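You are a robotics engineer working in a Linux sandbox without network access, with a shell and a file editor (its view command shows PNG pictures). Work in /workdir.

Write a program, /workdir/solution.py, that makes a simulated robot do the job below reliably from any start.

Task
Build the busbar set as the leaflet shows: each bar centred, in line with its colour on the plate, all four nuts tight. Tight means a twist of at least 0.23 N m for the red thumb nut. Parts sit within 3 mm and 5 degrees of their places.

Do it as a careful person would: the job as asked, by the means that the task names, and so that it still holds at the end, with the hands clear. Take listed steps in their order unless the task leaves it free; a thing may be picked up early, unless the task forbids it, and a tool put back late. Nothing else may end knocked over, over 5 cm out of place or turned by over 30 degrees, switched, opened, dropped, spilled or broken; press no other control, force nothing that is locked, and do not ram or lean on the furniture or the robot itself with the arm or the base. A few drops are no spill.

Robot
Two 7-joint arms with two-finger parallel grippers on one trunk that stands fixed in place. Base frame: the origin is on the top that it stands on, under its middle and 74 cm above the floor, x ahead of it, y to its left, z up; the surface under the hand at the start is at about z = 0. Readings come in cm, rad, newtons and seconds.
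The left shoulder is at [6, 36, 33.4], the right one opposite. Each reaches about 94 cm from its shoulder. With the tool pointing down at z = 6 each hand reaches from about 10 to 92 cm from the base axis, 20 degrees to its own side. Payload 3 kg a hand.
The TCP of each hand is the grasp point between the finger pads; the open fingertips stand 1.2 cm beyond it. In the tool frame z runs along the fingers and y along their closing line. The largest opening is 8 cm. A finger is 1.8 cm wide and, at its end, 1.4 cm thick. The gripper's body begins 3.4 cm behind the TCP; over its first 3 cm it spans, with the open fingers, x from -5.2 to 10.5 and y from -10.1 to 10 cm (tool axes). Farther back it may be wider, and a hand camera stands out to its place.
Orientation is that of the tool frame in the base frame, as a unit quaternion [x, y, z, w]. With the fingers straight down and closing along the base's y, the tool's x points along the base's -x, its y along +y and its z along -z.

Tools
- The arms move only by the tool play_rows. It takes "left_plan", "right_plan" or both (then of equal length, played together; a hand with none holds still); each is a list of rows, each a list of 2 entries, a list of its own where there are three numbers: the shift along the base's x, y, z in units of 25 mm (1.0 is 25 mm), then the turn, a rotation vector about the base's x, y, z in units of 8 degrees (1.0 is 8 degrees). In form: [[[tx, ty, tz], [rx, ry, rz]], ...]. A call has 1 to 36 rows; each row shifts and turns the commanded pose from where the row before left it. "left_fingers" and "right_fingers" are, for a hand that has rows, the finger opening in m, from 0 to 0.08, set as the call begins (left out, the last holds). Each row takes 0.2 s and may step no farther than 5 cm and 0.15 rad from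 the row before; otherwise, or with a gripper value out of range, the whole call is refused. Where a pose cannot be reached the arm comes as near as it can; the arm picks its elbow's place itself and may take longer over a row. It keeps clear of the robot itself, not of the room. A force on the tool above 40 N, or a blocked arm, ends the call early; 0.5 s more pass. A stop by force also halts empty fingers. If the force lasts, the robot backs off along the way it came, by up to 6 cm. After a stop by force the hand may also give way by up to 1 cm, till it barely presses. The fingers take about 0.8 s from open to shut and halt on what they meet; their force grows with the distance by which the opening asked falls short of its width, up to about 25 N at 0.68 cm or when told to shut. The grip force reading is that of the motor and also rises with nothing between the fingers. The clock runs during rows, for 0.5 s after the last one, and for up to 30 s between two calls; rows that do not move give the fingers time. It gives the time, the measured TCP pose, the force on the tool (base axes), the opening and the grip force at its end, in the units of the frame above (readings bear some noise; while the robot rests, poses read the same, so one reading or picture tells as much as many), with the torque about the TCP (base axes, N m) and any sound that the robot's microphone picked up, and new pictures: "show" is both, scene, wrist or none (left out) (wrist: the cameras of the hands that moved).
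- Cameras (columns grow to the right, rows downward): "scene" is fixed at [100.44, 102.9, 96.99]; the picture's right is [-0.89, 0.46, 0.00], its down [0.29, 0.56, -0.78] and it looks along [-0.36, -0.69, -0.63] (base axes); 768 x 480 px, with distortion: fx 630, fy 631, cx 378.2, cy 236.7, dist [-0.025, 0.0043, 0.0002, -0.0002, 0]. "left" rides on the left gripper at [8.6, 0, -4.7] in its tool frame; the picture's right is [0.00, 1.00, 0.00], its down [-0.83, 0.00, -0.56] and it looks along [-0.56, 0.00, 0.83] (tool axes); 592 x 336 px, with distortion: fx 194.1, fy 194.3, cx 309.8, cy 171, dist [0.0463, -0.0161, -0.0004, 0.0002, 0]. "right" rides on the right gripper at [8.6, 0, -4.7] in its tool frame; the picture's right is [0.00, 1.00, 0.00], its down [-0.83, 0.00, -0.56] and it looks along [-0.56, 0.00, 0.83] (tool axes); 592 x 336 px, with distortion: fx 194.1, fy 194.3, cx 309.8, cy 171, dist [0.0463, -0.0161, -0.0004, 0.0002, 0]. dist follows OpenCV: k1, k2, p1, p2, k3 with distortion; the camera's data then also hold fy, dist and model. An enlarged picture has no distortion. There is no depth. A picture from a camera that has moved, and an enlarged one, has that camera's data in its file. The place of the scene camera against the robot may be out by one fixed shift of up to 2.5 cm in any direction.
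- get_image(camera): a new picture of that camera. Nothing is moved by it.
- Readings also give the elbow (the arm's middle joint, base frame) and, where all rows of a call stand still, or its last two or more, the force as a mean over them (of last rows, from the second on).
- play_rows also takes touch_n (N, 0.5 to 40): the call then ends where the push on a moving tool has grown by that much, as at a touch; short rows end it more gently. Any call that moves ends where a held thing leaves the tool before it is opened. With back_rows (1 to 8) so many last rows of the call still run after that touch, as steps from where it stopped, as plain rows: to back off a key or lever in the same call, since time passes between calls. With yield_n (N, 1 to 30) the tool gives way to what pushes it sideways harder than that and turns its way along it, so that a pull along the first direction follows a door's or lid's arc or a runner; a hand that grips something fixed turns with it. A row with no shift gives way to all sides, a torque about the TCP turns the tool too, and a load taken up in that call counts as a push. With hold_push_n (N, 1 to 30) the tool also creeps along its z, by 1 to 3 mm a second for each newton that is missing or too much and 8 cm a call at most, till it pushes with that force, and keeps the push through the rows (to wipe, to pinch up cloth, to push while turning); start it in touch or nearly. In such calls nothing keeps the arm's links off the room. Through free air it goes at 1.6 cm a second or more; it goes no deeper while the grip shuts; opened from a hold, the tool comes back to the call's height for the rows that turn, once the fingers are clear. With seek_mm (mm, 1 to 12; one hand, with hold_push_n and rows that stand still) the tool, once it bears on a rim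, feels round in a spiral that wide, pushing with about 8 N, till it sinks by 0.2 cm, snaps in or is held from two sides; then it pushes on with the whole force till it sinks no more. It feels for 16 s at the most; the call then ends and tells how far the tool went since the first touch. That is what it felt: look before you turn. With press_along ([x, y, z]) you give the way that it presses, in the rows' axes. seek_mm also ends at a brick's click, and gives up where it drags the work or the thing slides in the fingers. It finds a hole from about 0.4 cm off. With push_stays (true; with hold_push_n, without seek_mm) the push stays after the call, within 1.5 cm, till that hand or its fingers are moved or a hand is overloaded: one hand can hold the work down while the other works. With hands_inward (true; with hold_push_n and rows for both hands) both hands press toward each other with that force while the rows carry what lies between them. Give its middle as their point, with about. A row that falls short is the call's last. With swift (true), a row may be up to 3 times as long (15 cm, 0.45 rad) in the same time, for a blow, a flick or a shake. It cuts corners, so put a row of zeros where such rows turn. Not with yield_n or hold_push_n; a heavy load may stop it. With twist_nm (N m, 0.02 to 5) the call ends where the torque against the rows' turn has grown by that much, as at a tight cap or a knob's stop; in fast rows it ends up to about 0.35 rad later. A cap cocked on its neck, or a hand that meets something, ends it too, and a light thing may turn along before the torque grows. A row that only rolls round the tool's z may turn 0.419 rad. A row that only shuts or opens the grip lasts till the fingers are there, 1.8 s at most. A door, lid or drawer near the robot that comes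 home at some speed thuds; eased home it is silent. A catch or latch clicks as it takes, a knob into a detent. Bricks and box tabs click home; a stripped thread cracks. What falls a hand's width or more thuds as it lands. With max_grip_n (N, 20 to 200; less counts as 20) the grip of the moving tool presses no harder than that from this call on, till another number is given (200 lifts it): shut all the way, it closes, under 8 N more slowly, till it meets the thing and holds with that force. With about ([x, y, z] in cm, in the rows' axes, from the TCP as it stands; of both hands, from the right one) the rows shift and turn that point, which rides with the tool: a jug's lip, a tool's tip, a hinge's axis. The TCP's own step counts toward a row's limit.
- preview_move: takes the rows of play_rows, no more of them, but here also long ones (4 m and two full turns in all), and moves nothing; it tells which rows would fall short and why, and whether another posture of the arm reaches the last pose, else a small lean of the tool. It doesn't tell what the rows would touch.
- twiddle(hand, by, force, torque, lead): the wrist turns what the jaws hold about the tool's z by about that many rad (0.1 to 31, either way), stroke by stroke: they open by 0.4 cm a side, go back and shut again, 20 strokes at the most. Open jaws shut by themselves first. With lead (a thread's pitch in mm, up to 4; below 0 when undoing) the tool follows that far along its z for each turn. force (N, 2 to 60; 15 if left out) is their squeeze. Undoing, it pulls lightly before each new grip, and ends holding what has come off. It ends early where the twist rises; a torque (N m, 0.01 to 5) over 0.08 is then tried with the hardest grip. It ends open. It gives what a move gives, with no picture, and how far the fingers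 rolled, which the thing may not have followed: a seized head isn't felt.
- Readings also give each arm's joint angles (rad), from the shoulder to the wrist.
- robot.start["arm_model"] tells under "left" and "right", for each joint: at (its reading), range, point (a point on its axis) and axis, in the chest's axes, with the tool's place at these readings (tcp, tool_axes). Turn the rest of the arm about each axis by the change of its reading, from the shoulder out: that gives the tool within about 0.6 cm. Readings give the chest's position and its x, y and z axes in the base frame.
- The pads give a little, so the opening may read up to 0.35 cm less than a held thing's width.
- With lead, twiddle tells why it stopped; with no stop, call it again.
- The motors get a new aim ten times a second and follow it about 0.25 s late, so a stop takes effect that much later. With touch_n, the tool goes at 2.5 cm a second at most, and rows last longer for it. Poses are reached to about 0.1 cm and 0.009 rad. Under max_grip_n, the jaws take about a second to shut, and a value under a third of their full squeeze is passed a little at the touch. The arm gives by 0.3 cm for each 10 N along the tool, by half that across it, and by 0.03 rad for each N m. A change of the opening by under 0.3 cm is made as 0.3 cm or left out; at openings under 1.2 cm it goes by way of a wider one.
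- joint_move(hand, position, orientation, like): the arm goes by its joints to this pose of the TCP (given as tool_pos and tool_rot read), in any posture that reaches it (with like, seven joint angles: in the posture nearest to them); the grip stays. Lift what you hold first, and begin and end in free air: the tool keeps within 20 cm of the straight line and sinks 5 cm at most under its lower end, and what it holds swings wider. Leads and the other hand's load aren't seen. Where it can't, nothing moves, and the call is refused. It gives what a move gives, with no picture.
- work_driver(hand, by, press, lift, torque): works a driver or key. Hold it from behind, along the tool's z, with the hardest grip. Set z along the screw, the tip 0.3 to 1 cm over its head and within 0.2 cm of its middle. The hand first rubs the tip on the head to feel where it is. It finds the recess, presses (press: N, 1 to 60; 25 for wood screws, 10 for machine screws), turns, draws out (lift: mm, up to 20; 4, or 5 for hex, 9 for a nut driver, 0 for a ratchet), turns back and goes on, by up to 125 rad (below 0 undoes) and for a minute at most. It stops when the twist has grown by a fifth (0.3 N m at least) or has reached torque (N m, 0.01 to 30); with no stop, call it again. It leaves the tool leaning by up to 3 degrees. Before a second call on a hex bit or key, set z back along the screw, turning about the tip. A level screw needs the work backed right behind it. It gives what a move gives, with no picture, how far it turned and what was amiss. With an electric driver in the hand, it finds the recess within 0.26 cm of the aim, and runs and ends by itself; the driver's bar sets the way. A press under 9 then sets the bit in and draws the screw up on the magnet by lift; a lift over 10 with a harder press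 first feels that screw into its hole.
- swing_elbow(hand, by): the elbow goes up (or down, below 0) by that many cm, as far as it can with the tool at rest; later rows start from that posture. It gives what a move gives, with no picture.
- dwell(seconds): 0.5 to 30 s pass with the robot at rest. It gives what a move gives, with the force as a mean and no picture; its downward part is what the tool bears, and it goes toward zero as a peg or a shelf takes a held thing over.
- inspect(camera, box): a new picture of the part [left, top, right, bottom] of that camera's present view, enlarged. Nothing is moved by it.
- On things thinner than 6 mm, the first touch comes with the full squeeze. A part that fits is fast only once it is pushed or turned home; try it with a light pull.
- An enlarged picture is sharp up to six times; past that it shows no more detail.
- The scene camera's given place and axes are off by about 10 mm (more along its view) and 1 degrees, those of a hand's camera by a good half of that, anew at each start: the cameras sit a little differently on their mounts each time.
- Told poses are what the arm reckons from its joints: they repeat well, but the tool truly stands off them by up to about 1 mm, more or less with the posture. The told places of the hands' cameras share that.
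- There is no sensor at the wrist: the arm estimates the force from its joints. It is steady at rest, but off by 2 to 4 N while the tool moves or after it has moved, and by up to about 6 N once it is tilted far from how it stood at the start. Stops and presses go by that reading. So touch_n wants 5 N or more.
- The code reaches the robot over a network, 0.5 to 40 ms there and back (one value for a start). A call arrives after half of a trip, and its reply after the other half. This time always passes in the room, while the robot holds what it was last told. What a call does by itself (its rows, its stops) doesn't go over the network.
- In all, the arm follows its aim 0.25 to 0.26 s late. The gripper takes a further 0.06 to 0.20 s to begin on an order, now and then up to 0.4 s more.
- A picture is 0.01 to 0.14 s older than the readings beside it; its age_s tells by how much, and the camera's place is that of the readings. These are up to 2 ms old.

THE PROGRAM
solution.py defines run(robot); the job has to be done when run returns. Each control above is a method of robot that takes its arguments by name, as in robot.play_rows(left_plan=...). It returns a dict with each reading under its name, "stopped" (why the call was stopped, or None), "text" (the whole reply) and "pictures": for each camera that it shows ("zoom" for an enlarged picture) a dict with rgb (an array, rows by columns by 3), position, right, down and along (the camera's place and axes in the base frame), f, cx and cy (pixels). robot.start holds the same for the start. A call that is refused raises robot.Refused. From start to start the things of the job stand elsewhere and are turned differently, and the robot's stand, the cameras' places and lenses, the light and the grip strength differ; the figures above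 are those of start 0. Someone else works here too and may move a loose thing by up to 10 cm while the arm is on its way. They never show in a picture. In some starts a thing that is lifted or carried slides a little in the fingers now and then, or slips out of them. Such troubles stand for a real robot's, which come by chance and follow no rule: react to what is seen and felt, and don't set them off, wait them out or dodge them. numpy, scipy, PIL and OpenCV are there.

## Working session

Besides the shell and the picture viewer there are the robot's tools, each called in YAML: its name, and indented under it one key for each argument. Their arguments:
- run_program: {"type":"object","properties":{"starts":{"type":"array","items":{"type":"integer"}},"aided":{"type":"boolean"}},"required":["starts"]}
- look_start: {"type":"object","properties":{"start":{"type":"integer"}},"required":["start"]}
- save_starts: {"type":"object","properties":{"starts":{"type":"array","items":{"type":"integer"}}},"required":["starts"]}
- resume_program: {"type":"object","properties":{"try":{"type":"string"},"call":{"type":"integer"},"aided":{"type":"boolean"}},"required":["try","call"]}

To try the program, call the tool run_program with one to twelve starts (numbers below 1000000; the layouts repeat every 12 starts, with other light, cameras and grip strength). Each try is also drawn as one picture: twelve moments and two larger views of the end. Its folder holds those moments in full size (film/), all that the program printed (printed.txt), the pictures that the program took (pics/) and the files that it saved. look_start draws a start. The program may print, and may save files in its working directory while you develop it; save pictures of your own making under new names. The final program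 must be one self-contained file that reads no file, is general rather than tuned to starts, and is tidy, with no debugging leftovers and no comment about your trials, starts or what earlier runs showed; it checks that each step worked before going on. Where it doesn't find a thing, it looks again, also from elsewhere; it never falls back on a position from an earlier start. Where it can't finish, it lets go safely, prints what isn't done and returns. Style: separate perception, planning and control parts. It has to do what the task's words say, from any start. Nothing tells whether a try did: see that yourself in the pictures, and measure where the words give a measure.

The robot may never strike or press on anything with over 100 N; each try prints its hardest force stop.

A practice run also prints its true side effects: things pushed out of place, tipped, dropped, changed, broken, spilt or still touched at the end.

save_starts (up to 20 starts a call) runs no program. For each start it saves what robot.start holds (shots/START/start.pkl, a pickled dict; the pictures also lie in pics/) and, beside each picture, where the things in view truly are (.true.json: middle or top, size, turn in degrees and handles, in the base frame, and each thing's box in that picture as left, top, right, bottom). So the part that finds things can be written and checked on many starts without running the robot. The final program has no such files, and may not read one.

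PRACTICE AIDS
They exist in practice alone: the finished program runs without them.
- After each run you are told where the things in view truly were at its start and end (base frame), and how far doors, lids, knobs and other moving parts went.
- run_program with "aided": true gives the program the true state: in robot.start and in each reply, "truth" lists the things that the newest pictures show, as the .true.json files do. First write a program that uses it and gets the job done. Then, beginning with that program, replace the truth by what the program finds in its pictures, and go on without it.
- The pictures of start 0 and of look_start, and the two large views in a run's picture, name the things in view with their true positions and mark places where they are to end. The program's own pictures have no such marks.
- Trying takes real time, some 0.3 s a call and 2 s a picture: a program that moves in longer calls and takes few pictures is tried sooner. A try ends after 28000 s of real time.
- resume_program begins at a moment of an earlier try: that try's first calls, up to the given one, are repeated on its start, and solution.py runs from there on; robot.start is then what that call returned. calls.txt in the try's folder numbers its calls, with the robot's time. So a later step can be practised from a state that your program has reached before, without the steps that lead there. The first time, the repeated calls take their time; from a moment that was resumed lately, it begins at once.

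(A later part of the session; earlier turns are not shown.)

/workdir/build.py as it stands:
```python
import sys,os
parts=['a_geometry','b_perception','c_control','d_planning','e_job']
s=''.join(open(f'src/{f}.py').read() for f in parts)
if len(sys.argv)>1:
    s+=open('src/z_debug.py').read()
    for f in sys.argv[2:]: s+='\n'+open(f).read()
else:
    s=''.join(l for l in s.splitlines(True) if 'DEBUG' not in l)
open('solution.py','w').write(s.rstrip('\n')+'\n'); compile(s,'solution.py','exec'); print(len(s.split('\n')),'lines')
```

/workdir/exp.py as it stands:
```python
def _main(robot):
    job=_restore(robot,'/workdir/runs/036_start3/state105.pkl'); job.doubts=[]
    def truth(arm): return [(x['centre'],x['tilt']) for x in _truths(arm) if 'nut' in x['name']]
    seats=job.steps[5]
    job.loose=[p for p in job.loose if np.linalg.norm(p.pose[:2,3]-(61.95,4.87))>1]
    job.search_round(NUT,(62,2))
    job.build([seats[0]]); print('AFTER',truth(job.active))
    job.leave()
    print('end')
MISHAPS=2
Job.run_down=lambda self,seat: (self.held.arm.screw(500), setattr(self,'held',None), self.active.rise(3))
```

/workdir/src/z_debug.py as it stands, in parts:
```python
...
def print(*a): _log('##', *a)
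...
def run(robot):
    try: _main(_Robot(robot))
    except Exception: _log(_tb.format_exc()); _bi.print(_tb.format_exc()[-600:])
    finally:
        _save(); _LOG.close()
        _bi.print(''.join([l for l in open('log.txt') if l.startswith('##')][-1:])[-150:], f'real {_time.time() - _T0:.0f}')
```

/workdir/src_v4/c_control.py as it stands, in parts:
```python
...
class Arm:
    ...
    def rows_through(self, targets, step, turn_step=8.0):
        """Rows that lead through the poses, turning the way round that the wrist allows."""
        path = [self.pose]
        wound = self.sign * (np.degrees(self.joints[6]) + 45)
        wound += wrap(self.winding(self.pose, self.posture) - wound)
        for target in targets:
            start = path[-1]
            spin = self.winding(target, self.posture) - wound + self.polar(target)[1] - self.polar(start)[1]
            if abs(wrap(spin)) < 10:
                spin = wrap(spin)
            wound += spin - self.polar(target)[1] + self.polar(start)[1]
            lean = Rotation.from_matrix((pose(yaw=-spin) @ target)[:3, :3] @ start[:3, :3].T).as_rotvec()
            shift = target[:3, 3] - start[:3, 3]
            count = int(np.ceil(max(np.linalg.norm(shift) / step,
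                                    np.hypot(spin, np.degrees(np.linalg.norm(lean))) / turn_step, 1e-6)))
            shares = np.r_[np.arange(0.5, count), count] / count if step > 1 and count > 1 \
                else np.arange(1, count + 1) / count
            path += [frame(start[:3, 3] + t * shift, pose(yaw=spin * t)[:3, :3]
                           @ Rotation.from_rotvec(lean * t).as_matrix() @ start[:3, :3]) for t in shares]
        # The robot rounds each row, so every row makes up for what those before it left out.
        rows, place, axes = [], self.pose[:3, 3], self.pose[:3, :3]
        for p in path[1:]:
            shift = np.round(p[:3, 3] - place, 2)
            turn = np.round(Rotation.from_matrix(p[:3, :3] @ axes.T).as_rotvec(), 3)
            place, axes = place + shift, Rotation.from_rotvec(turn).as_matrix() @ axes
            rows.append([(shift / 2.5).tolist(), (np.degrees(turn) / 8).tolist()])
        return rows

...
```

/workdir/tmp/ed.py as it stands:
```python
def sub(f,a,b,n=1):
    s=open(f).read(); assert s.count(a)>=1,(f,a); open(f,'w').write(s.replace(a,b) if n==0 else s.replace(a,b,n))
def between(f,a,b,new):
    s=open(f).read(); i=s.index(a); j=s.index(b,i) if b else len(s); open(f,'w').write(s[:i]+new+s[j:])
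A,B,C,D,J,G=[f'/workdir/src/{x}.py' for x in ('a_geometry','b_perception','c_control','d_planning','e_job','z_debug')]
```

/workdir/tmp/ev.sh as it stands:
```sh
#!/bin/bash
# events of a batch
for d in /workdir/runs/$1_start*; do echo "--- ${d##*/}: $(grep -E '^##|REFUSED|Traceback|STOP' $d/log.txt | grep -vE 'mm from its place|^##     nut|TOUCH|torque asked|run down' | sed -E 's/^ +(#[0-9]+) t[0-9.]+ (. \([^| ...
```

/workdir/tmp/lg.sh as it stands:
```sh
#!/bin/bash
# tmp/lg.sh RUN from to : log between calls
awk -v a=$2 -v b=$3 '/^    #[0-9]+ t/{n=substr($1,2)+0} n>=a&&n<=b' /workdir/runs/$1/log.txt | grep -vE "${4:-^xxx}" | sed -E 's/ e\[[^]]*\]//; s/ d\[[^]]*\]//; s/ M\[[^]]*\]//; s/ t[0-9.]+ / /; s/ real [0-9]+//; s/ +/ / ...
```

```bash
cd /workdir && tmp/lg.sh 037_start3 0 30 'TRUTH|File|\^\^' | tail -50
```

```text
 view 1 left f185 look_round
 #5 l (62.62,0.09,19.01|-90.30,20.27,-0.30) w8.00 F[-1.8 1. -1. ] 
 view 2 left f185 look_round
 fallen (61.94,4.86,1.50|126.29,-0.06,-179.98) q0.60 c1.00 s1.00
 fallen (53.65,10.72,6.12|32.45,24.44,164.74) q0.39 c1.00 s0.77
 fallen (52.67,-6.55,5.12|-0.71,-2.68,-122.65) q0.33 c1.00 s1.00
 #7 l (62.98,13.88,19.01|0.26,19.92,0.16) w8.00 F[-2.8 2.4 -2.2] 
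 view 3 left f701 look_round
 #9 l (60.68,-2.65,19.00|0.16,19.92,0.26) w8.00 F[-2.1 1.7 -1.9] 
 view 4 left f702 look_round
 #11 l (63.68,1.99,19.00|-90.28,20.12,-0.63) w8.00 F[-1.2 0.2 -2.9] 
 view 5 left f694 look_round
 fallen (61.94,4.90,1.53|66.42,-0.02,-179.91) q0.77 c1.00 s1.00
 fallen (67.19,15.38,1.53|177.62,28.04,52.07) q0.44 c1.00 s0.09
===== fill call 12 nut 1 left (61.94,4.90,1.53|-158.36,-0.05,179.92) hold[ 0. -0. 0.35] open4.20 room0.30
 > make_room call 12 left (61.94,4.90,1.53|-158.36,-0.05,179.92) hold[ 0. -0. 0.35] open4.20 room0.30
 > approach call 12 left (61.94,4.90,1.53|-158.36,-0.05,179.92) hold[ 0. -0. 0.35] open4.20 room0.30
 #13 l (61.91,4.88,7.17|-68.65,0.06,0.09) w4.19 F[ 2.1 0.5 -0.5] 
 view 6 left f573 aim
 fit nut (61.93,4.87,1.52|-158.36,-0.04,179.94) q0.90 c0.79 s1.00
 > take call 14 left (61.93,4.87,1.52|-158.36,-0.04,179.94) hold[ 0. -0. 0.35] open4.20 room0.30
 #15 l (61.99,4.93,7.18|-68.08,0.06,0.09) w4.19 F[1.5 0. 0. ] 
 #16 l (62.01,4.89,1.23|-68.08,-0.03,0.16) w4.19 F[ 1. -0.4 1.1] 
 #17 l (62.00,4.91,1.23|-68.08,0.00,0.00) w2.91 F[ 1.2 0. -0.2] 
 #18 l (62.03,4.84,3.72|-68.08,0.00,0.00) w2.91 F[ 0.6 -0.4 -2.6] 
 > hand_over call 18
 #19 l (54.98,0.06,21.97|0.27,-44.82,-90.03) w2.91 F[ 5.1 6.5 -1.3] [-0.79 1.06 1.27 2.19 1.26 0.6 -1.84] EL[31.89, 50.92, 46.5] 
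 > look_at_held call 19
 view 7 left f398 look_at_held
 fit nut (55.00,0.34,21.94|-179.73,-45.19,-89.68) q0.83 c0.88 s0.98
 fit nut (54.99,0.35,21.93|-179.72,-45.19,-90.02) q0.83 c0.88 s0.98
 hold (0.02,0.01,0.28|-90.00,-0.04,179.96)
REFUSED play_rows row 2 steps farther than a row can; nothing moved
Traceback (most recent call last):
Refused: row 2 steps farther than a row can; nothing moved
```

```bash
cd /workdir && cat > tmp/e1.py <<'E'
from ed import *
sub(C,"np.hypot(spin, np.degrees(np.linalg.norm(lean))) / turn_step","np.linalg.norm(spin * Z + np.degrees(lean)) / turn_step")
sub(G,"_bi.print(_tb.format_exc()[-600:])","_bi.print(_tb.format_exc()[-200:])")
E
cd tmp && python3 e1.py && cd .. && python3 build.py debug exp_slip.py exp.py
```

```text
1981 lines
```

resume_program:
  try: "036_start3"
  call: 105
  aided: true

```text
start 3: the program ran to its end; ended at 309 s after 39 calls; force stops 0; side effects: none; picture: runs/038_start3/film.png
truly, at the start (base frame, cm): brown support middle [67.3, -0.1, 1.3], turned -174.0 degrees; grey clamp middle [47.3, 35.2, 1.0], turned 168.0 degrees; brown support middle [61.0, 0.3, 1.3], turned 175.0 degrees; grey clamp middle [36.8, 31.4, 1.0], turned -180.0 degrees; red busbar middle [50.4, -33.4, 1.8], turned 104.0 degrees; yellow busbar middle [58.5, -31.3, 1.8], turned 104.0 degrees; blue busbar middle [46.3, -34.4, 1.8], turned 104.0 degrees; black busbar middle [54.5, -32.3, 1.8], turned 104.0 degrees; phase barrier middle [42.2, -35.4, 3.1], turned 104.0 degrees; phase barrier middle [38.2, -36.5, 3.1], turned 104.0 degrees; phase barrier middle [34.1, -37.5, 3.1], turned 104.0 degrees; clear shroud middle [62.9, 33.3, 1.2], turned 90.0 degrees; red thumb nut middle [67.2, -16.2, 0.8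], turned 94.0 degrees; red thumb nut middle [59.2, -12.3, 0.8], turned 85.0 degrees; red thumb nut middle [67.2, 17.7, 0.8], turned 85.0 degrees; red thumb nut middle [61.6, 15.6, 0.8], turned 79.0 degrees
truly, at the end (base frame, cm): brown support middle [45.1, -5.8, 2.6], turned -94.0 degrees; grey clamp middle [47.3, 35.2, 1.0], turned 168.0 degrees; brown support middle [46.3, 11.2, 2.6], turned -94.0 degrees; grey clamp middle [36.8, 31.4, 1.0], turned -180.0 degrees; red busbar middle [50.4, -33.4, 1.8], turned 104.0 degrees; yellow busbar middle [58.5, -31.3, 1.8], turned 104.0 degrees; blue busbar middle [46.3, -34.4, 1.8], turned 104.0 degrees; black busbar middle [54.5, -32.3, 1.8], turned 104.0 degrees; phase barrier middle [42.2, -35.4, 3.1], turned 104.0 degrees; phase barrier middle [38.2, -36.5, 3.1], turned 104.0 degrees; phase barrier middle [34.1, -37.5, 3.1], turned 104.0 degrees; clear shroud middle [62.9, 33.3, 1.2], turned 90.0 degrees; red thumb nut middle [67.2, -16.2, 0.8], turned 94.0 degrees; red thumb nut middle [59.2, -12.3, 0.8], turned 85.0 degrees; red thumb nut middle [67.2, 17.7, 0.8], turned 85.0 degrees; red thumb nut middle [53.8, 10.7, 8.0], turned -159.0 degrees
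## end
 real 105
```

```bash
cd /workdir && tmp/lg.sh 038_start3 20 60 'TRUTH|File|\^\^|view|fit jig' | head -60
```

```text
 #21 r (55.16,-16.30,21.81|0.66,44.97,90.54) w4.71 F[-2.3 1.1 -0.2] 
 #22 r (55.08,-4.16,21.99|0.41,45.00,90.34) w4.71 F[ 0.3 2.6 -3.1] 
 fit nut (55.08,0.49,21.96|-0.64,44.86,89.45) q0.94 c0.86 s0.92
 > take call 23 right (55.08,0.49,21.96|-0.64,44.86,89.45) hold[0. 0. 1.55] open4.70 room0.00
 #24 r (55.07,-4.19,21.99|-0.74,44.46,89.26) w4.71 F[ 0.1 2.6 -2.9] 
 #25 r (55.16,-1.06,21.91|-0.74,44.46,89.26) w4.71 F[-1.4 2.1 -1.2] 
 #26 r (55.15,-1.07,21.90|-0.74,44.46,89.26) w2.91 F[-1.5 2. -1.1] 
 #27 l (55.10,-0.02,21.92|-0.16,-45.15,-89.41) w4.90 F[ 5.8 5.5 -1. ] [-0.77 1.03 1.25 2.18 1.29 0.62 -1.85] EL[31.9, 50.2, 47.39] 
 #28 l (54.95,15.01,22.02|0.05,-45.15,-89.50) w4.90 F[ 6.7 2.5 -1. ] 
 > insert call 28 nut 1
 #29 l (45.02,47.98,30.03|-45.03,-0.03,-0.36) w4.90 F[-1.3 1.3 -2.3] 
 #30 l (45.04,47.96,30.03|-45.13,0.12,-0.30) w4.90 F[ 0.9 2.2 -1.7] 
 #31 r (53.68,10.82,11.60|86.03,0.25,0.07) w2.91 F[ 0.4 -0.1 0.6] 
 > look_at_held call 31
 fit nut (53.63,10.75,10.06|86.01,0.86,0.15) q0.95 c0.88 s0.98
 fit nut (53.63,10.76,10.06|86.01,0.30,0.16) q0.93 c0.88 s0.98
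 hold (0.07,-0.03,1.54|0.00,-0.14,-0.04)
 #33 r (53.69,10.78,10.06|85.87,-0.17,-0.32) w2.91 F[-2.9 0.6 1.9] 
 > align call 33 
 > look_at_held call 33
 fit nut (53.69,10.83,8.49|85.94,-0.08,-0.18) q0.95 c0.88 s0.98
 fit nut (53.68,10.72,8.55|85.94,0.04,-0.14) q0.93 c0.88 s0.98
 hold (0.06,-0.03,1.55|0.00,-0.23,-0.11)
 #35 r (53.71,10.80,8.89|86.03,-0.08,-0.08) w2.88 F[-1.9 0.5 2.7] STOP stopped in row 6 : TOUCH 
 #36 r (53.69,10.73,8.70|-54.10,-0.36,-0.20) w4.46 F[-1.8 1.9 1.5] ['fingers rolled: 8.727', 'strokes: 4']
 #37 r (53.69,10.75,11.66|-54.10,-0.36,-0.20) w4.46 F[0.1 0.2 0.4] 
## AFTER [([67.2, -16.2, 0.8], 0), ([59.2, -12.3, 0.8], 0), ([67.2, 17.7, 0.8], 0), ([53.8, 10.7, 8.0], 0)]
 #38 r (45.01,-48.01,30.02|45.13,0.21,0.09) w4.46 F[-0.4 3.2 0. ] 
 #39 r (44.95,-48.03,30.00|45.03,-0.02,-0.26) w4.46 F[0.5 1.7 0.8] 
## end
```

```bash
cd /workdir && python3 build.py debug && ls runs/038_start3 | head -20
```

```text
1942 lines
calls.txt
film
film.png
log.txt
pics
printed.txt
solution.py
state12.pkl
views.pkl
```

run_program:
  starts: [24,25,26,27,28,29,30,31,32,33,34,35]
  aided: true

```text
start 24: the program ran to its end; ended at 2104 s after 1087 calls; force stops 0; side effects: none; picture: runs/039_start24/film.png
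truly, at the start (base frame, cm): brown support middle [66.0, 6.5, 1.3], turned -172.0 degrees; grey clamp middle [36.9, 29.3, 1.0], turned -170.0 degrees; brown support middle [60.3, 7.3, 1.3], turned -173.0 degrees; grey clamp middle [27.7, 34.9, 1.0], turned 180.0 degrees; red busbar middle [61.7, -29.3, 1.8], turned 107.0 degrees; yellow busbar middle [69.7, -26.8, 1.8], turned 107.0 degrees; blue busbar middle [57.7, -30.6, 1.8], turned 107.0 degrees; black busbar middle [65.7, -28.1, 1.8], turned 107.0 degrees; phase barrier middle [53.7, -31.8, 3.1], turned 107.0 degrees; phase barrier middle [49.7, -33.1, 3.1], turned 107.0 degrees; phase barrier middle [45.7, -34.3, 3.1], turned 107.0 degrees; clear shroud middle [50.9, 35.0, 1.2], turned 87.0 degrees; red thumb nut middle [66.2, -6.5, 0.8], turned 95.0 degrees; red thumb nut middle [60.6, -5.4, 0.8], turned 100.0 degrees; red thumb nut middle [63.3, 19.8, 0.8], turned 95.0 degrees; red thumb nut middle [55.2, 20.4, 0.8], turned 100.0 degrees
truly, at the end (base frame, cm): brown support middle [41.9, 11.4, 2.6], turned -80.0 degrees; grey clamp middle [44.7, -5.3, 5.3], turned 100.0 degrees; brown support middle [44.8, -5.3, 2.6], turned 100.0 degrees; grey clamp middle [41.9, 11.5, 5.3], turned 100.0 degrees; red busbar middle [38.3, 2.2, 4.1], turned 100.0 degrees; yellow busbar middle [41.7, 2.8, 4.1], turned 100.0 degrees; blue busbar middle [45.0, 3.4, 4.1], turned 100.0 degrees; black busbar middle [48.4, 4.0, 4.1], turned 100.0 degrees; phase barrier middle [46.7, 3.7, 4.0], turned 100.0 degrees; phase barrier middle [43.3, 3.0, 4.0], turned 100.0 degrees; phase barrier middle [40.0, 2.4, 4.0], turned 100.0 degrees; clear shroud middle [43.3, 3.1, 7.5], turned 100.0 degrees; red thumb nut middle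 [52.2, -4.0, 7.5], turned 16.0 degrees; red thumb nut middle [37.4, -6.6, 7.5], turned 53.0 degrees; red thumb nut middle [34.5, 10.2, 7.5], turned 119.0 degrees; red thumb nut middle [49.3, 12.7, 7.5], turned -44.0 degrees
## The busbar set is built.
 real 3236

start 25: the simulator could not run this start; take another

start 26: the program ran to its end; ended at 2132 s after 1141 calls; force stops 0; side effects: none; picture: runs/039_start26/film.png
truly, at the start (base frame, cm): brown support middle [65.7, -10.2, 1.3], turned 176.0 degrees; grey clamp middle [48.6, 22.0, 1.0], turned 175.0 degrees; brown support middle [60.4, -10.4, 1.3], turned 172.0 degrees; grey clamp middle [40.7, 26.0, 1.0], turned -169.0 degrees; red busbar middle [38.3, -42.7, 1.8], turned 111.0 degrees; yellow busbar middle [46.2, -39.8, 1.8], turned 111.0 degrees; blue busbar middle [34.4, -44.2, 1.8], turned 111.0 degrees; black busbar middle [42.2, -41.2, 1.8], turned 111.0 degrees; phase barrier middle [30.4, -45.7, 3.1], turned 111.0 degrees; phase barrier middle [26.5, -47.1, 3.1], turned 111.0 degrees; phase barrier middle [22.6, -48.6, 3.1], turned 111.0 degrees; clear shroud middle [62.2, 18.1, 1.2], turned 72.0 degrees; red thumb nut middle [65.9, -25.0, 0.8], turned 76.0 degrees; red thumb nut middle [58.0, -26.4, 0.8], turned 86.0 degrees; red thumb nut middle [67.9, 2.5, 0.8], turned 82.0 degrees; red thumb nut middle [61.7, 1.8, 0.8], turned 76.0 degrees
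truly, at the end (base frame, cm): brown support middle [44.3, -16.9, 2.6], turned 82.0 degrees; grey clamp middle [46.6, 0.1, 5.3], turned -98.0 degrees; brown support middle [46.6, 0.1, 2.6], turned -98.0 degrees; grey clamp middle [44.3, -16.8, 5.3], turned 82.0 degrees; red busbar middle [40.4, -7.7, 4.1], turned 82.0 degrees; yellow busbar middle [43.8, -8.2, 4.1], turned 82.0 degrees; blue busbar middle [47.2, -8.5, 4.1], turned -98.0 degrees; black busbar middle [50.5, -9.0, 4.1], turned 82.0 degrees; phase barrier middle [45.5, -8.4, 4.0], turned -97.0 degrees; phase barrier middle [42.1, -8.0, 4.0], turned 83.0 degrees; phase barrier middle [48.8, -8.9, 4.0], turned 82.0 degrees; clear shroud middle [45.5, -8.4, 7.5], turned 82.0 degrees; red thumb nut middle [51.8, -17.8, 7.4], turned -92.0 degrees; red thumb nut middle [36.9, -15.8, 7.5], turned 169.0 degrees; red thumb nut middle [39.2, 1.0, 7.5], turned 31.0 degrees; red thumb nut middle [54.0, -1.0, 7.4], turned 28.0 degrees
## The busbar set is built.
 real 3225

start 27: the simulator could not run this start; take another

start 28: the simulator could not run this start; take another

start 29: the program ran to its end; ended at 2046 s after 1087 calls; force stops 0; side effects: none; picture: runs/039_start29/film.png
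truly, at the start (base frame, cm): brown support middle [65.7, -2.9, 1.3], turned 170.0 degrees; grey clamp middle [42.5, 27.4, 1.0], turned 176.0 degrees; brown support middle [59.2, -2.0, 1.3], turned -177.0 degrees; grey clamp middle [36.0, 31.4, 1.0], turned -177.0 degrees; red busbar middle [50.5, -41.4, 1.8], turned 84.0 degrees; yellow busbar middle [58.9, -42.3, 1.8], turned 84.0 degrees; blue busbar middle [46.4, -41.0, 1.8], turned 84.0 degrees; black busbar middle [54.7, -41.9, 1.8], turned 84.0 degrees; phase barrier middle [42.2, -40.6, 3.1], turned 84.0 degrees; phase barrier middle [38.0, -40.2, 3.1], turned 84.0 degrees; phase barrier middle [33.8, -39.8, 3.1], turned 84.0 degrees; clear shroud middle [55.6, 28.2, 1.2], turned 91.0 degrees; red thumb nut middle [66.1, -20.8, 0.8], turned 111.0 degrees; red thumb nut middle [58.5, -24.0, 0.8], turned 80.0 degrees; red thumb nut middle [67.5, 14.2, 0.8], turned 85.0 degrees; red thumb nut middle [65.9, 9.3, 0.8], turned 91.0 degrees
truly, at the end (base frame, cm): brown support middle [44.6, -11.9, 2.6], turned 91.0 degrees; grey clamp middle [44.6, -11.9, 5.3], turned 91.0 degrees; brown support middle [44.3, 5.1, 2.6], turned -89.0 degrees; grey clamp middle [44.4, 5.2, 5.3], turned -89.0 degrees; red busbar middle [39.4, -3.5, 4.1], turned 91.0 degrees; yellow busbar middle [42.8, -3.4, 4.1], turned 91.0 degrees; blue busbar middle [46.2, -3.3, 4.1], turned 91.0 degrees; black busbar middle [49.6, -3.2, 4.1], turned 91.0 degrees; phase barrier middle [44.5, -3.4, 4.0], turned 91.0 degrees; phase barrier middle [41.1, -3.5, 4.0], turned 91.0 degrees; phase barrier middle [47.9, -3.4, 4.0], turned -89.0 degrees; clear shroud middle [44.5, -3.4, 7.5], turned 90.0 degrees; red thumb nut middle [52.1,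 -11.8, 7.5], turned 89.0 degrees; red thumb nut middle [37.1, -12.0, 7.5], turned 110.0 degrees; red thumb nut middle [36.9, 5.0, 7.5], turned 41.0 degrees; red thumb nut middle [51.9, 5.2, 7.5], turned -17.0 degrees
## The busbar set is built.
 real 3103

start 30: the simulator could not run this start; take another

start 31: the program ran to its end; ended at 2059 s after 1095 calls; force stops 0; side effects: none; picture: runs/039_start31/film.png
truly, at the start (base frame, cm): brown support middle [66.2, -9.7, 1.3], turned 175.0 degrees; grey clamp middle [46.8, 22.9, 1.0], turned 178.0 degrees; brown support middle [61.3, -6.2, 1.3], turned 178.0 degrees; grey clamp middle [39.9, 27.1, 1.0], turned 161.0 degrees; red busbar middle [49.5, -39.0, 1.8], turned 81.0 degrees; yellow busbar middle [57.8, -40.4, 1.8], turned 81.0 degrees; blue busbar middle [45.3, -38.4, 1.8], turned 81.0 degrees; black busbar middle [53.6, -39.7, 1.8], turned 81.0 degrees; phase barrier middle [41.2, -37.7, 3.1], turned 81.0 degrees; phase barrier middle [37.0, -37.0, 3.1], turned 81.0 degrees; phase barrier middle [32.9, -36.3, 3.1], turned 81.0 degrees; clear shroud middle [65.1, 24.7, 1.2], turned 84.0 degrees; red thumb nut middle [65.5, -26.4, 0.8], turned 59.0 degrees; red thumb nut middle [59.0, -22.0, 0.8], turned 78.0 degrees; red thumb nut middle [68.9, 6.1, 0.8], turned 117.0 degrees; red thumb nut middle [62.4, 7.3, 0.8], turned 82.0 degrees
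truly, at the end (base frame, cm): brown support middle [45.1, -14.6, 2.6], turned 84.0 degrees; grey clamp middle [46.8, 2.4, 5.3], turned -96.0 degrees; brown support middle [46.8, 2.4, 2.6], turned -96.0 degrees; grey clamp middle [45.1, -14.6, 5.3], turned 84.0 degrees; red busbar middle [40.9, -5.7, 4.1], turned 84.0 degrees; yellow busbar middle [44.3, -5.9, 4.1], turned 84.0 degrees; blue busbar middle [47.6, -6.5, 4.1], turned 84.0 degrees; black busbar middle [51.0, -6.5, 4.1], turned 84.0 degrees; phase barrier middle [46.0, -6.2, 4.0], turned 84.0 degrees; phase barrier middle [42.6, -5.8, 4.0], turned -96.0 degrees; phase barrier middle [49.4, -6.5, 4.0], turned -96.0 degrees; clear shroud middle [46.0, -6.1, 7.5], turned 85.0 degrees; red thumb nut middle [52.6, -15.4, 7.4], turned -71.0 degrees; red thumb nut middle [37.7, -13.9, 7.5], turned 12.0 degrees; red thumb nut middle [39.4, 3.0, 7.5], turned 71.0 degrees; red thumb nut middle [54.3, 1.6, 7.4], turned 18.0 degrees
## The busbar set is built.
 real 3146

start 32: the simulator could not run this start; take another

start 33: the simulator could not run this start; take another

start 34: the program ran to its end; ended at 2509 s after 1425 calls; force stops 0; side effects: none; picture: runs/039_start34/film.png
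truly, at the start (base frame, cm): brown support middle [63.3, -10.6, 1.3], turned 169.0 degrees; grey clamp middle [48.0, 25.7, 1.0], turned 168.0 degrees; brown support middle [57.4, -9.4, 1.3], turned 169.0 degrees; grey clamp middle [37.9, 23.7, 1.0], turned 172.0 degrees; red busbar middle [40.6, -41.1, 1.8], turned 66.0 degrees; yellow busbar middle [48.3, -44.6, 1.8], turned 66.0 degrees; blue busbar middle [36.8, -39.4, 1.8], turned 66.0 degrees; black busbar middle [44.4, -42.9, 1.8], turned 66.0 degrees; phase barrier middle [33.0, -37.6, 3.1], turned 66.0 degrees; phase barrier middle [29.1, -35.9, 3.1], turned 66.0 degrees; phase barrier middle [25.3, -34.1, 3.1], turned 66.0 degrees; clear shroud middle [60.1, 18.6, 1.2], turned 79.0 degrees; red thumb nut middle [58.8, -26.3, 0.8], turned 77.0 degrees; red thumb nut middle [54.4, -23.9, 0.8], turned 82.0 degrees; red thumb nut middle [65.3, 2.4, 0.8], turned 87.0 degrees; red thumb nut middle [58.3, 3.1, 0.8], turned 79.0 degrees
truly, at the end (base frame, cm): brown support middle [43.1, 0.4, 2.6], turned -99.0 degrees; grey clamp middle [40.6, -16.4, 5.3], turned 82.0 degrees; brown support middle [40.5, -16.4, 2.6], turned 81.0 degrees; grey clamp middle [43.1, 0.4, 5.3], turned -99.0 degrees; red busbar middle [36.8, -7.2, 4.1], turned 81.0 degrees; yellow busbar middle [40.1, -7.8, 4.1], turned 81.0 degrees; blue busbar middle [43.5, -8.2, 4.1], turned -98.0 degrees; black busbar middle [46.9, -8.7, 4.1], turned 81.0 degrees; phase barrier middle [38.5, -7.5, 4.0], turned -99.0 degrees; phase barrier middle [41.8, -8.0, 4.0], turned -98.0 degrees; phase barrier middle [45.3, -8.1, 4.0], turned 82.0 degrees; clear shroud middle [41.9, -8.0, 7.5], turned 82.0 degrees; red thumb nut middle [48.0, -17.5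, 7.4], turned -71.0 degrees; red thumb nut middle [33.2, -15.3, 7.5], turned 27.0 degrees; red thumb nut middle [35.7, 1.5, 7.5], turned 140.0 degrees; red thumb nut middle [50.5, -0.7, 7.5], turned 5.0 degrees
## The busbar set is built.
 real 3874

start 35: the program ran to its end; ended at 2268 s after 1184 calls; force stops 0; side effects: none; picture: runs/039_start35/film.png
truly, at the start (base frame, cm): brown support middle [67.4, 1.9, 1.3], turned -171.0 degrees; grey clamp middle [42.7, 25.8, 1.0], turned -179.0 degrees; brown support middle [61.5, 1.5, 1.3], turned -172.0 degrees; grey clamp middle [30.5, 28.1, 1.0], turned 155.0 degrees; red busbar middle [53.4, -34.7, 1.8], turned 97.0 degrees; yellow busbar middle [61.8, -33.6, 1.8], turned 97.0 degrees; blue busbar middle [49.3, -35.2, 1.8], turned 97.0 degrees; black busbar middle [57.6, -34.1, 1.8], turned 97.0 degrees; phase barrier middle [45.1, -35.8, 3.1], turned 97.0 degrees; phase barrier middle [41.0, -36.3, 3.1], turned 97.0 degrees; phase barrier middle [36.8, -36.8, 3.1], turned 97.0 degrees; clear shroud middle [57.3, 31.2, 1.2], turned 97.0 degrees; red thumb nut middle [66.3, -19.7, 0.8], turned 61.0 degrees; red thumb nut middle [66.7, -13.1, 0.8], turned 75.0 degrees; red thumb nut middle [65.5, 16.2, 0.8], turned 95.0 degrees; red thumb nut middle [60.3, 16.3, 0.8], turned 88.0 degrees
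truly, at the end (base frame, cm): brown support middle [47.0, -9.9, 2.6], turned 93.0 degrees; grey clamp middle [47.0, -9.7, 5.3], turned 94.0 degrees; brown support middle [46.0, 7.2, 2.6], turned -87.0 degrees; grey clamp middle [45.9, 7.2, 5.3], turned 94.0 degrees; red busbar middle [41.4, -1.6, 4.1], turned 94.0 degrees; yellow busbar middle [44.8, -1.5, 4.1], turned 94.0 degrees; blue busbar middle [48.2, -1.3, 4.1], turned 94.0 degrees; black busbar middle [51.6, -1.0, 4.1], turned 94.0 degrees; phase barrier middle [43.2, -1.5, 4.0], turned 94.0 degrees; phase barrier middle [46.5, -1.3, 4.0], turned 94.0 degrees; phase barrier middle [49.9, -1.1, 4.0], turned -86.0 degrees; clear shroud middle [46.6, -1.2, 7.5], turned 93.0 degrees; red thumb nut middle [54.5, -9.3, 7.4], turned -103.0 degrees; red thumb nut middle [39.6, -10.3, 7.5], turned -110.0 degrees; red thumb nut middle [38.5, 6.7, 7.5], turned -168.0 degrees; red thumb nut middle [53.5, 7.6, 7.4], turned -144.0 degrees
## The busbar set is built.
 real 3553
```

```bash
cd /workdir; ls -d runs/039*; ls runs/039_start25 runs/039_start27 2>&1 | head; tmp/ev.sh 039; df -h /workdir | tail -1; du -sh runs; cat tmp/nuts.py; grep TRUTH runs/039_start31/log.txt | awk '{print $2,$3}' | sort | uniq -c; ls runs/039_start31/pics | tail -3; free -g | head -2
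```

```text
runs/039_start24
runs/039_start25
runs/039_start26
runs/039_start27
runs/039_start28
runs/039_start29
runs/039_start30
runs/039_start31
runs/039_start32
runs/039_start33
runs/039_start34
runs/039_start35
runs/039_start25:
log.txt
pics
printed.txt
solution.py

runs/039_start27:
log.txt
pics
printed.txt
--- 039_start24: nut 1: bears 0.52 N m;nut 2: bears 0.45 N m;nut 3: bears 0.51 N m;nut 4: bears 0.37 N m;The busbar set is built.;
--- 039_start25: 
--- 039_start26: #67 r (46.61,0.02,4.05) : it sank and bears again, or is held from two sides ['the right tool went since the first touch: [-0.04, ;#403 r (51.72,-17.86,8.94) : it sank and bears again, or is held from two sides ['the right tool went since the first touch: [-0.0;nut 1: bears 0.58 N m;nut 2: bears 0.71 N m;nut 3: bears 0.64 N m;nut 4: bears 0.57 N m;The busbar set is built.;
--- 039_start27: 
--- 039_start28: 
--- 039_start29: #268 l (42.72,5.15,6.44) : it sank and bears again, or is held from two sides ['the left tool went since the first touch: [-0.11, ;nut 1: bears 0.53 N m;nut 2: bears 0.56 N m;nut 3: bears 0.49 N m;nut 4: bears 0.52 N m;The busbar set is built.;
--- 039_start30: 
--- 039_start31: #67 r (46.85,2.33,4.01) : it sank and bears again, or is held from two sides ['the right tool went since the first touch: [-0.01, ;nut 1: bears 0.53 N m;nut 2: bears 0.52 N m;nut 3: bears 0.59 N m;nut 4: bears 0.47 N m;The busbar set is built.;
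--- 039_start32: 
--- 039_start33: 
--- 039_start34: #70 r (43.10,0.33,3.98) : it sank and bears again, or is held from two sides ['the right tool went since the first touch: [-0.07, ;#149 r (44.42,-42.98,5.22) : the held thing left the tool ;black bar: the black bar has slipped out of the fingers; trying again;#312 l (44.73,0.22,8.06) : it sank and bears again, or is held from two sides ['the left tool went since the first touch: [-0.15, ;#313 l (44.85,0.14,6.41) : it sank and bears again, or is held from two sides ['the left tool went since the first touch: [0.05, -;#393 r (47.98,-17.57,9.00) : it sank and bears again, or is held from two sides ['the right tool went since the first touch: [0.0,;nut 1: bears 0.55 N m;nut 2: bears 0.52 N m;nut 3: bears 0.60 N m;nut 4: bears 0.51 N m;The busbar set is built.;
--- 039_start35: #313 l (44.15,7.15,6.44) : it sank and bears again, or is held from two sides ['the left tool went since the first touch: [-0.16, ;#416 l (38.49,6.76,8.97) : it sank and bears again, or is held from two sides ['the left tool went since the first touch: [0.0, 0.;nut 1: bears 0.32 N m;nut 2: bears 0.31 N m;nut 3: bears 0.36 N m;nut 4: bears 0.59 N m;The busbar set is built.;
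/dev/vda        252G  4.0G   78G   5% /
2.5G	runs
import sys,re,glob,numpy as np
for d in sorted(glob.glob(f'/workdir/runs/{sys.argv[1]}_start*')):
    if len(sys.argv)>2 and d.split('start')[-1] not in sys.argv[2:]: continue
    nuts={}; out={}; pos=None; F=[]
    for l in open(d+'/log.txt'):
        m=re.match(r' +TRUTH red thumb nut \(([-\d.]+), ([-\d.]+), ([-\d.]+)\) ([-\d.]+)',l)
        if m and float(m[3])>7:
            p=np.array([float(m[1]),float(m[2])]); k=next((k for k in nuts if np.linalg.norm(np.array(k)-p)<1),tuple(p))
            y=float(m[4]); o=nuts.get(k,(y,0)); nuts[k]=(y,o[1]+(o[0]-y+180)%360-180)
        m=re.match(r' +#\d+ t[\d.]+ . \(([-\d.]+),([-\d.]+)',l)
        if m: pos=np.array([float(m[1]),float(m[2])])
        if '> tighten' in l: out.setdefault(l.split()[-1] if l.split()[-1].isdigit() else re.findall(r'nut (\d)',l)[0],[]).append('|')
        m=re.match(r'##     nut (\d) \[(.*?)\] (\S+) (\S+) (\S+) (\S+)',l)
        if m:
            k=min(nuts,key=lambda k:np.linalg.norm(np.array(k)-pos)) if nuts else None
            t=np.array(m[2].split(),float); out[m[1]].append((nuts[k][1] if k else 0,float(m[4]),t[1:].mean() if len(t)>1 else 0,float(m[6]))); F.append(float(m[5]))
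    print(d.split('/')[-1],'grip',np.mean(F or [0]).round(1))
    for n,v in out.items():
        last=[x for x in v if x!='|'][-1][0]
        print('  ',n,' '.join(x if x=='|' else f"{x[0]-last:.0f}:{100*x[1]:.0f}/{100*x[2]:.0f}({x[3]:.0f})" for x in v))
     11 black busbar
     11 blue busbar
     18 brown support
     10 clear shroud
     21 grey clamp
     36 phase barrier
      8 red busbar
    319 red thumb
     11 yellow busbar
974_zoom.png
980_zoom.json
980_zoom.png
               total        used        free      shared  buff/cache   available
Mem:               3           0           3           0           0           3
```

View /workdir/runs/039_start34/film.png

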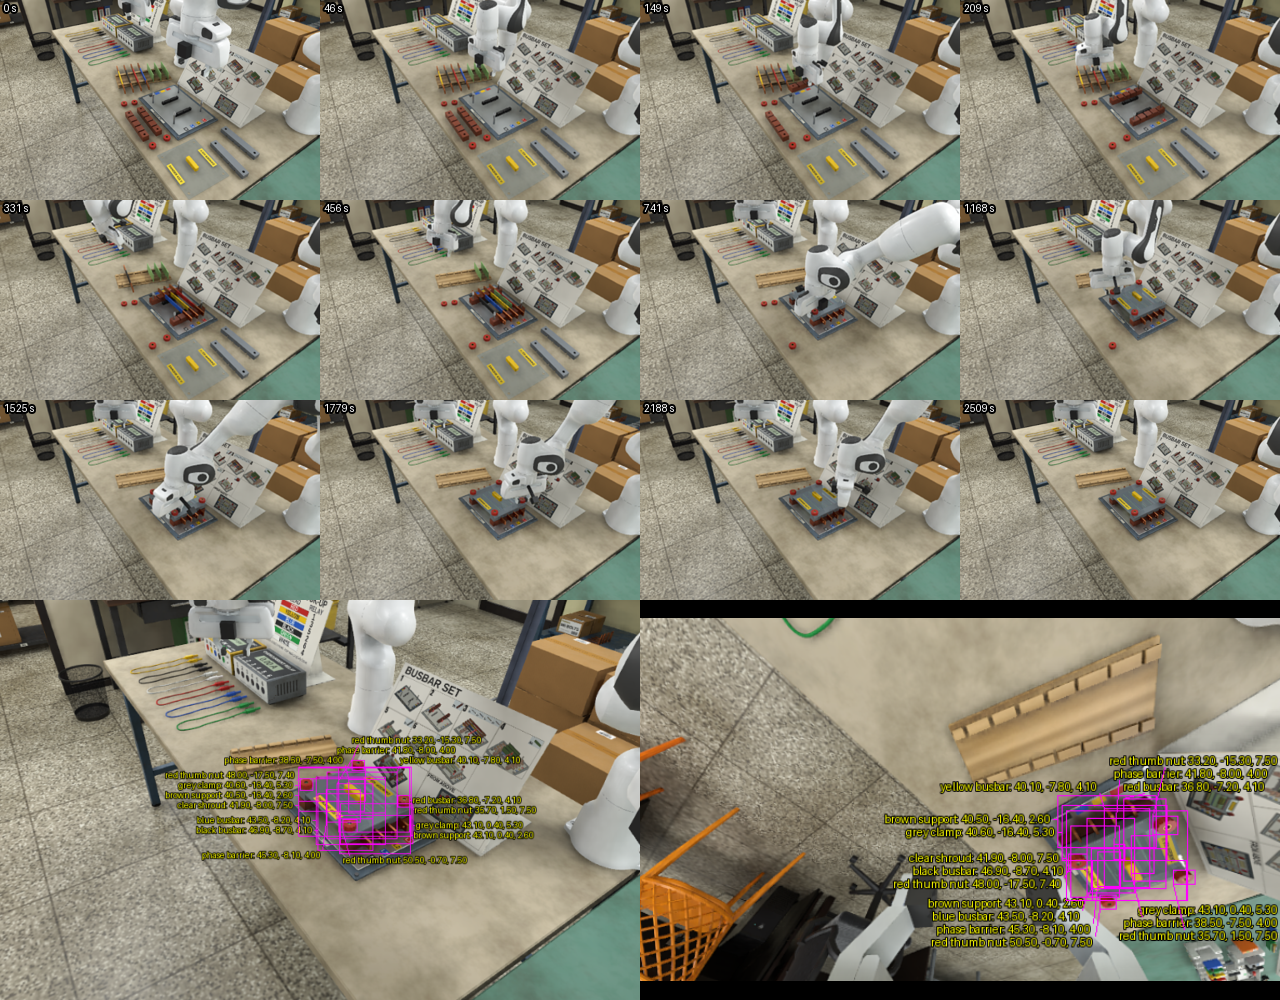

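```bash
cd /workdir && for s in 25 27 28 30 32 33; do echo "$s: $(ls runs/039_start$s/pics | wc -l) $(wc -l < runs/039_start$s/log.txt) $(stat -c %y runs/039_start$s/log.txt | cut -c12-19) $(grep -E '^    #' runs/039_start$s/log.txt | tail -1 | cut -c1-30) $(tail -1 runs/039_start$s/log.txt | cut -c1-80) | $(cat runs/039_start$s/printed.txt | tail -c 300)"; done; stat -c %y runs/039_start25/solution.py; dmesg 2>/dev/null | tail -5; python3 tmp/nuts.py 039
cat > tmp/fin.py <<'E'
"""final errors from truth in aided logs (jig frame from the nuts)"""
import sys,re,glob,numpy as np
def report(name,T):
    nuts=np.array([c for n,c,y in T if 'nut' in n]); mid=nuts[:,:2].mean(0)
    d=nuts[:,:2]-mid; ref=np.sign(d)*(7.5,8.5)
    a=np.arctan2((ref[:,0]*d[:,1]-ref[:,1]*d[:,0]).sum(),(ref*d).sum()); R=np.array([[np.cos(a),np.sin(a)],[-np.sin(a),np.cos(a)]])
    out=[]; worst=0
    for n,c,y in T:
        u=R@(np.array(c[:2])-mid)
        g={'support':(0,8.5*np.sign(u[1]),2.6),'clamp':(0,8.5*np.sign(u[1]),5.3),'barrier':(3.4*round(u[0]/3.4),0,4.05),'shroud':(0,0,7.5),'nut':(7.5*np.sign(u[0]),8.5*np.sign(u[1]),7.5)}.get(n.split()[-1]) or ((['red','yellow','blue','black'].index(n.split()[0])-1.5)*3.4,0,4.1)
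        e=10*np.linalg.norm(np.r_[u,c[2]]-g); t=0 if 'nut' in n else abs((y-np.degrees(a))%180-90)
        out.append((e,t,n))
    e=max(out); print(name,len(T),f'worst {e[0]:.1f} mm ({e[2]}), turn {max(o[1] for o in out):.1f}', [f'{n} {x:.1f}' for x,t,n in out if x>1.9])
if __name__=='__main__':
    for line in sys.stdin:
        if ':' not in line: continue
        name,rest=line.split(':',1)
        report(name,[(m[0].strip(),[float(x) for x in m[1].split(',')],float(m[2])) for m in re.findall(r'([a-z ]+) middle \[([^]]+)\], turned ([-\d.]+)',rest)])
E
tail -3 runs/039_start34/calls.txt | cut -c1-300; ls runs/039_start34/film | tail -5
```

```text
25: 32 92 03:57:06     #29 t56.1 r (60.07,-14.07,       fit support (64.62,-12.42,-0.12|79.27,0.07,-0.01) q0.59 c0.79 s1.00 e[0.04 | 
27: 32 92 03:57:07     #29 t56.0 r (59.99,-13.98,       fit barrier (41.72,-33.82,0.80|103.89,0.04,-0.01) q0.65 c0.87 s1.00 e[0.06 | 
28: 32 103 03:57:08     #29 t56.5 r (60.07,-14.01,       fit barrier (45.33,-31.55,0.86|87.38,0.30,-0.00) q0.65 c0.60 s1.00 e[0.08  | 
30: 32 101 03:57:07     #29 t57.2 r (60.02,-13.98,       fit nut (67.23,13.34,-0.01|-0.00,0.01,-0.01) q0.59 c0.91 s1.00 e[0.06 0.11 | 
32: 22 70 03:53:51     #17 t31.6 l (43.99,30.99,2       fit shroud (61.57,20.44,0.01|85.10,-0.04,0.03) q0.63 c0.69 s0.96 e[0.06 0. | 
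33: 22 64 03:53:50     #17 t31.4 l (44.02,31.01,2       fit shroud (62.22,25.95,0.01|84.90,0.08,-0.04) q0.71 c0.64 s0.98 e[0.05 0. | 
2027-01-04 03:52:25.358069347 +0000
039_start24 grip 31.0
1423 2502.8 s play_rows
1424 2507.9 s play_rows
1425 2508.9 s joint_move
07_1168s.png
08_1525s.png
09_1779s.png
10_2188s.png
11_2509s.pngTraceback (most recent call last):
  File "/workdir/tmp/nuts.py", line 19, in <module>
    last=[x for x in v if x!='|'][-1][0]
         ~~~~~~~~~~~~~~~~~~~~~~~~^^^^
IndexError: list index out of range
```

```bash
cd /workdir && sed -i "s/if '> tighten' in l/if '> tighten ' in l/" tmp/nuts.py && python3 tmp/nuts.py 039; grep -h "mm from" runs/039_start34/log.txt | cut -c4-40 | sed 's/ mm.*//' | tr '\n' ';'; grep -c nudge runs/039*/log.txt; grep -hE "> (tighten_all|run_down)" runs/039_start31/log.txt
cat <<'E' | python3 tmp/fin.py
31: brown support middle [45.1, -14.6, 2.6], turned 84.0 degrees; grey clamp middle [46.8, 2.4, 5.3], turned -96.0 degrees; red busbar middle [40.9, -5.7, 4.1], turned 84.0 degrees; yellow busbar middle [44.3, -5.9, 4.1], turned 84.0 degrees; blue busbar middle [47.6, -6.5, 4.1], turned 84.0 degrees; black busbar middle [51.0, -6.5, 4.1], turned 84.0 degrees; red thumb nut middle [52.6, -15.4, 7.4], turned -71.0 degrees; red thumb nut middle [37.7, -13.9, 7.5], turned 12.0 degrees; red thumb nut middle [39.4, 3.0, 7.5], turned 71.0 degrees; red thumb nut middle [54.3, 1.6, 7.4], turned 18.0 degrees
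34: phase barrier middle [45.3, -8.1, 4.0], turned 82.0 degrees; red thumb nut middle [48.0, -17.5, 7.4], turned -71.0 degrees; red thumb nut middle [33.2, -15.3, 7.5], turned 27.0 degrees; red thumb nut middle [35.7, 1.5, 7.5], turned 140.0 degrees; red thumb nut middle [50.5, -0.7, 7.5], turned 5.0 degrees
E
grep -nE "TRUTH phase barrier \(4[45]" runs/039_start34/log.txt;  grep -nE "TRUTH (blue|yellow) busbar" runs/039_start31/log.txt | tail -12
```

```text
039_start24 grip 31.0
   1 | -395:1/-5(15) -288:7/1(16) -184:12/3(15) -78:13/4(16) -1:21/10(16) | 0:42/20(1) | 0:52/23(-0)
   2 | -331:12/1(15) -249:23/11(22) | -146:26/8(12) -42:32/23(15) 0:47/28(10) 0:46/25(0) | 0:45/31(-0)
   3 | -420:13/5(13) -317:8/0(15) -212:10/-4(14) -106:14/-1(16) -16:11/4(0) -2:30/22(12) | -1:40/26(2) | 0:51/31(-0)
   4 | -292:6/-2(5) -202:20/13(5) | -96:2/-4(12) -6:34/12(2) | 0:37/22(3)
039_start25 grip 0.0
039_start26 grip 45.0
   1 | -457:8/2(14) -351:8/0(17) -246:9/1(15) -140:11/3(15) -36:18/8(15) -7:22/20(-0) | -1:55/32(4) | 0:58/38(1)
   2 | -327:8/1(15) -222:14/6(16) -132:23/14(-0) | -28:41/17(12) 0:60/43(-1) | 0:71/49(0)
   3 | -487:14/8(16) -381:7/1(15) -277:5/1(15) -171:10/1(15) -76:19/8(5) -62:26/36(15) | -1:59/35(1) | 0:64/40(0)
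   4 | -333:7/0(16) -227:11/5(14) -122:11/6(18) -77:24/18(13) | -5:54/33(14) -2:63/38(1) | 0:57/37(1)
039_start27 grip 0.0
039_start28 grip 0.0
039_start29 grip 31.9
   1 | -407:9/3(15) -302:11/6(15) -197:10/1(15) -93:8/-1(17) -3:20/12(0) | -1:56/38(4) | 0:53/32(3)
   2 | -325:12/4(13) -220:11/1(15) -168:21/15(22) | -64:9/-2(14) 0:54/29(4) | 0:56/30(0)
   3 | -343:2/-8(14) -237:2/-2(18) -132:3/-0(16) -26:10/-1(14) -3:21/18(24) | -1:56/33(1) | 0:49/34(1)
   4 | -368:9/2(-1) -263:3/-2(13) -160:7/2(16) -79:21/11(24) | 0:35/15(13) 0:49/34(-0) | 0:52/32(0)
039_start30 grip 0.0
039_start31 grip 39.9
   1 | -439:7/1(17) -332:4/-2(14) -227:8/0(16) -121:7/-3(17) -26:9/5(5) -4:25/28(21) | -2:61/35(2) | 0:53/35(0)
   2 | -326:2/-5(15) -220:15/7(16) -123:20/11(6) -102:25/29(23) | -8:41/20(4) | 0:52/27(8)
   3 | -451:15/-1(18) -345:7/-4(15) -239:14/1(16) -134:12/3(15) -67:22/6(8) | -1:50/26(6) | 0:59/33(1)
   4 | -335:4/-1(15) -230:4/-3(15) -125:5/-3(15) -52:21/13(12) | -7:54/31(16) -4:49/28(3) | 0:47/24(4)
039_start32 grip 0.0
039_start33 grip 0.0
039_start34 grip 36.0
   1 | -448:8/1(16) -341:9/3(14) -237:10/1(14) -131:14/5(15) -38:20/12(2) -17:22/26(22) | -8:51/34(12) -2:57/37(5) | -1:58/40(1) | 0:54/32(-1) | 0:55/34(1)
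   2 | -306:8/0(15) -200:22/12(16) | -107:30/11(2) | -38:48/30(9) -25:48/31(14) -20:56/35(5) | -9:54/30(11) -5:53/25(5) | 0:52/34(6)
   3 | -494:2/-4(15) -387:3/-10(16) -282:10/0(15) -175:8/-1(16) -73:15/6(13) -43:20/20(-0) | -6:58/48(8) | -3:45/30(4) | -1:57/41(2) | 0:60/36(1)
   4 | -234:6/-3(17) -130:6/1(13) -108:26/29(23) | -55:43/28(23) -48:49/31(6) | -13:51/34(4) | -5:50/32(8) | 0:51/33(5)
039_start35 grip 29.0
   1 | -438:6/-10(13) -332:4/-7(13) -228:11/3(13) -124:17/10(18) -35:25/9(-1) | -7:45/25(-3) | 0:32/18(6)
   2 | -216:12/2(14) -111:10/-0(16) -59:25/18(22) | -9:34/20(19) -5:43/23(5) | 0:31/16(4)
   3 | -498:4/-5(15) -397:12/2(12) -292:16/2(16) -188:11/-2(14) -83:3/-5(14) -61:21/26(22) | -9:41/24(22) -4:41/26(4) | 0:36/23(4)
   4 | -202:6/-5(16) -102:8/-3(11) -29:28/5(11) | -9:32/18(22) -6:43/24(26) -2:46/24(7) | 0:59/42(1)
right support: 0.6;left support: 0.8;red bar: 1.1;yellow bar: 0.7;blue bar: 0.3;black bar: 0.5;red bar: 0.8;yellow bar: 0.5;blue bar: 0.7;black bar: 0.3;barrier 1: 0.2;barrier 2: 0.6;barrier 3: 1.4;right clamp: 0.3;left clamp: 0.8;shroud: 0.9;runs/039_start24/log.txt:0
runs/039_start25/log.txt:0
runs/039_start26/log.txt:3
runs/039_start27/log.txt:0
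runs/039_start28/log.txt:0
runs/039_start29/log.txt:0
runs/039_start30/log.txt:0
runs/039_start31/log.txt:0
runs/039_start32/log.txt:0
runs/039_start33/log.txt:0
runs/039_start34/log.txt:0
runs/039_start35/log.txt:4
  > run_down call 304 real 1254 nut 1
  > run_down call 324 real 1416 nut 2
  > run_down call 343 real 1612 nut 3
  > run_down call 364 real 1777 nut 4
  > tighten_all call 372 real 1920
31 10 worst 1.9 mm (black busbar), turn 0.3 ['black busbar 1.9']
34 5 worst 4.1 mm (phase barrier), turn 0.5 ['phase barrier 4.1']
577:        TRUTH phase barrier (45.1, -52.7, 11.8) 143.0 23
581:        TRUTH phase barrier (44.5, -47.1, 12.9) -171.0 11
722:        TRUTH phase barrier (45.2, -8.5, 12.3) 81.0 1
729:        TRUTH phase barrier (45.2, -8.5, 6.8) 82.0 0
745:        TRUTH phase barrier (45.2, -8.2, 7.5) 81.0 5
747:        TRUTH phase barrier (45.2, -8.2, 4.6) 81.0 5
750:        TRUTH phase barrier (45.2, -8.1, 4.0) 82.0 1
752:        TRUTH phase barrier (45.3, -8.1, 4.0) 82.0 1
755:        TRUTH phase barrier (45.2, -8.1, 4.0) 82.0 0
765:        TRUTH phase barrier (45.3, -8.1, 4.0) 82.0 0
853:        TRUTH phase barrier (45.3, -8.1, 4.0) 81.0 1
392:        TRUTH blue busbar (45.3, -38.4, 1.8) 80.0 0
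394:        TRUTH blue busbar (45.3, -38.4, 4.3) 80.0 0
397:        TRUTH blue busbar (47.7, -6.3, 11.1) 85.0 1
404:        TRUTH blue busbar (47.7, -6.3, 5.5) 84.0 0
408:        TRUTH blue busbar (47.8, -6.3, 5.6) 84.0 0
414:        TRUTH yellow busbar (44.4, -6.0, 4.1) 84.0 0
415:        TRUTH blue busbar (47.8, -6.3, 4.9) 84.0 0
420:        TRUTH yellow busbar (44.3, -5.9, 4.1) 84.0 0
421:        TRUTH blue busbar (47.6, -6.4, 4.1) 85.0 0
424:        TRUTH blue busbar (47.6, -6.5, 4.1) 85.0 0
790:        TRUTH blue busbar (47.7, -6.5, 4.1) 84.0 0
1908:        TRUTH blue busbar (47.6, -6.5, 4.1) 84.0 0
```

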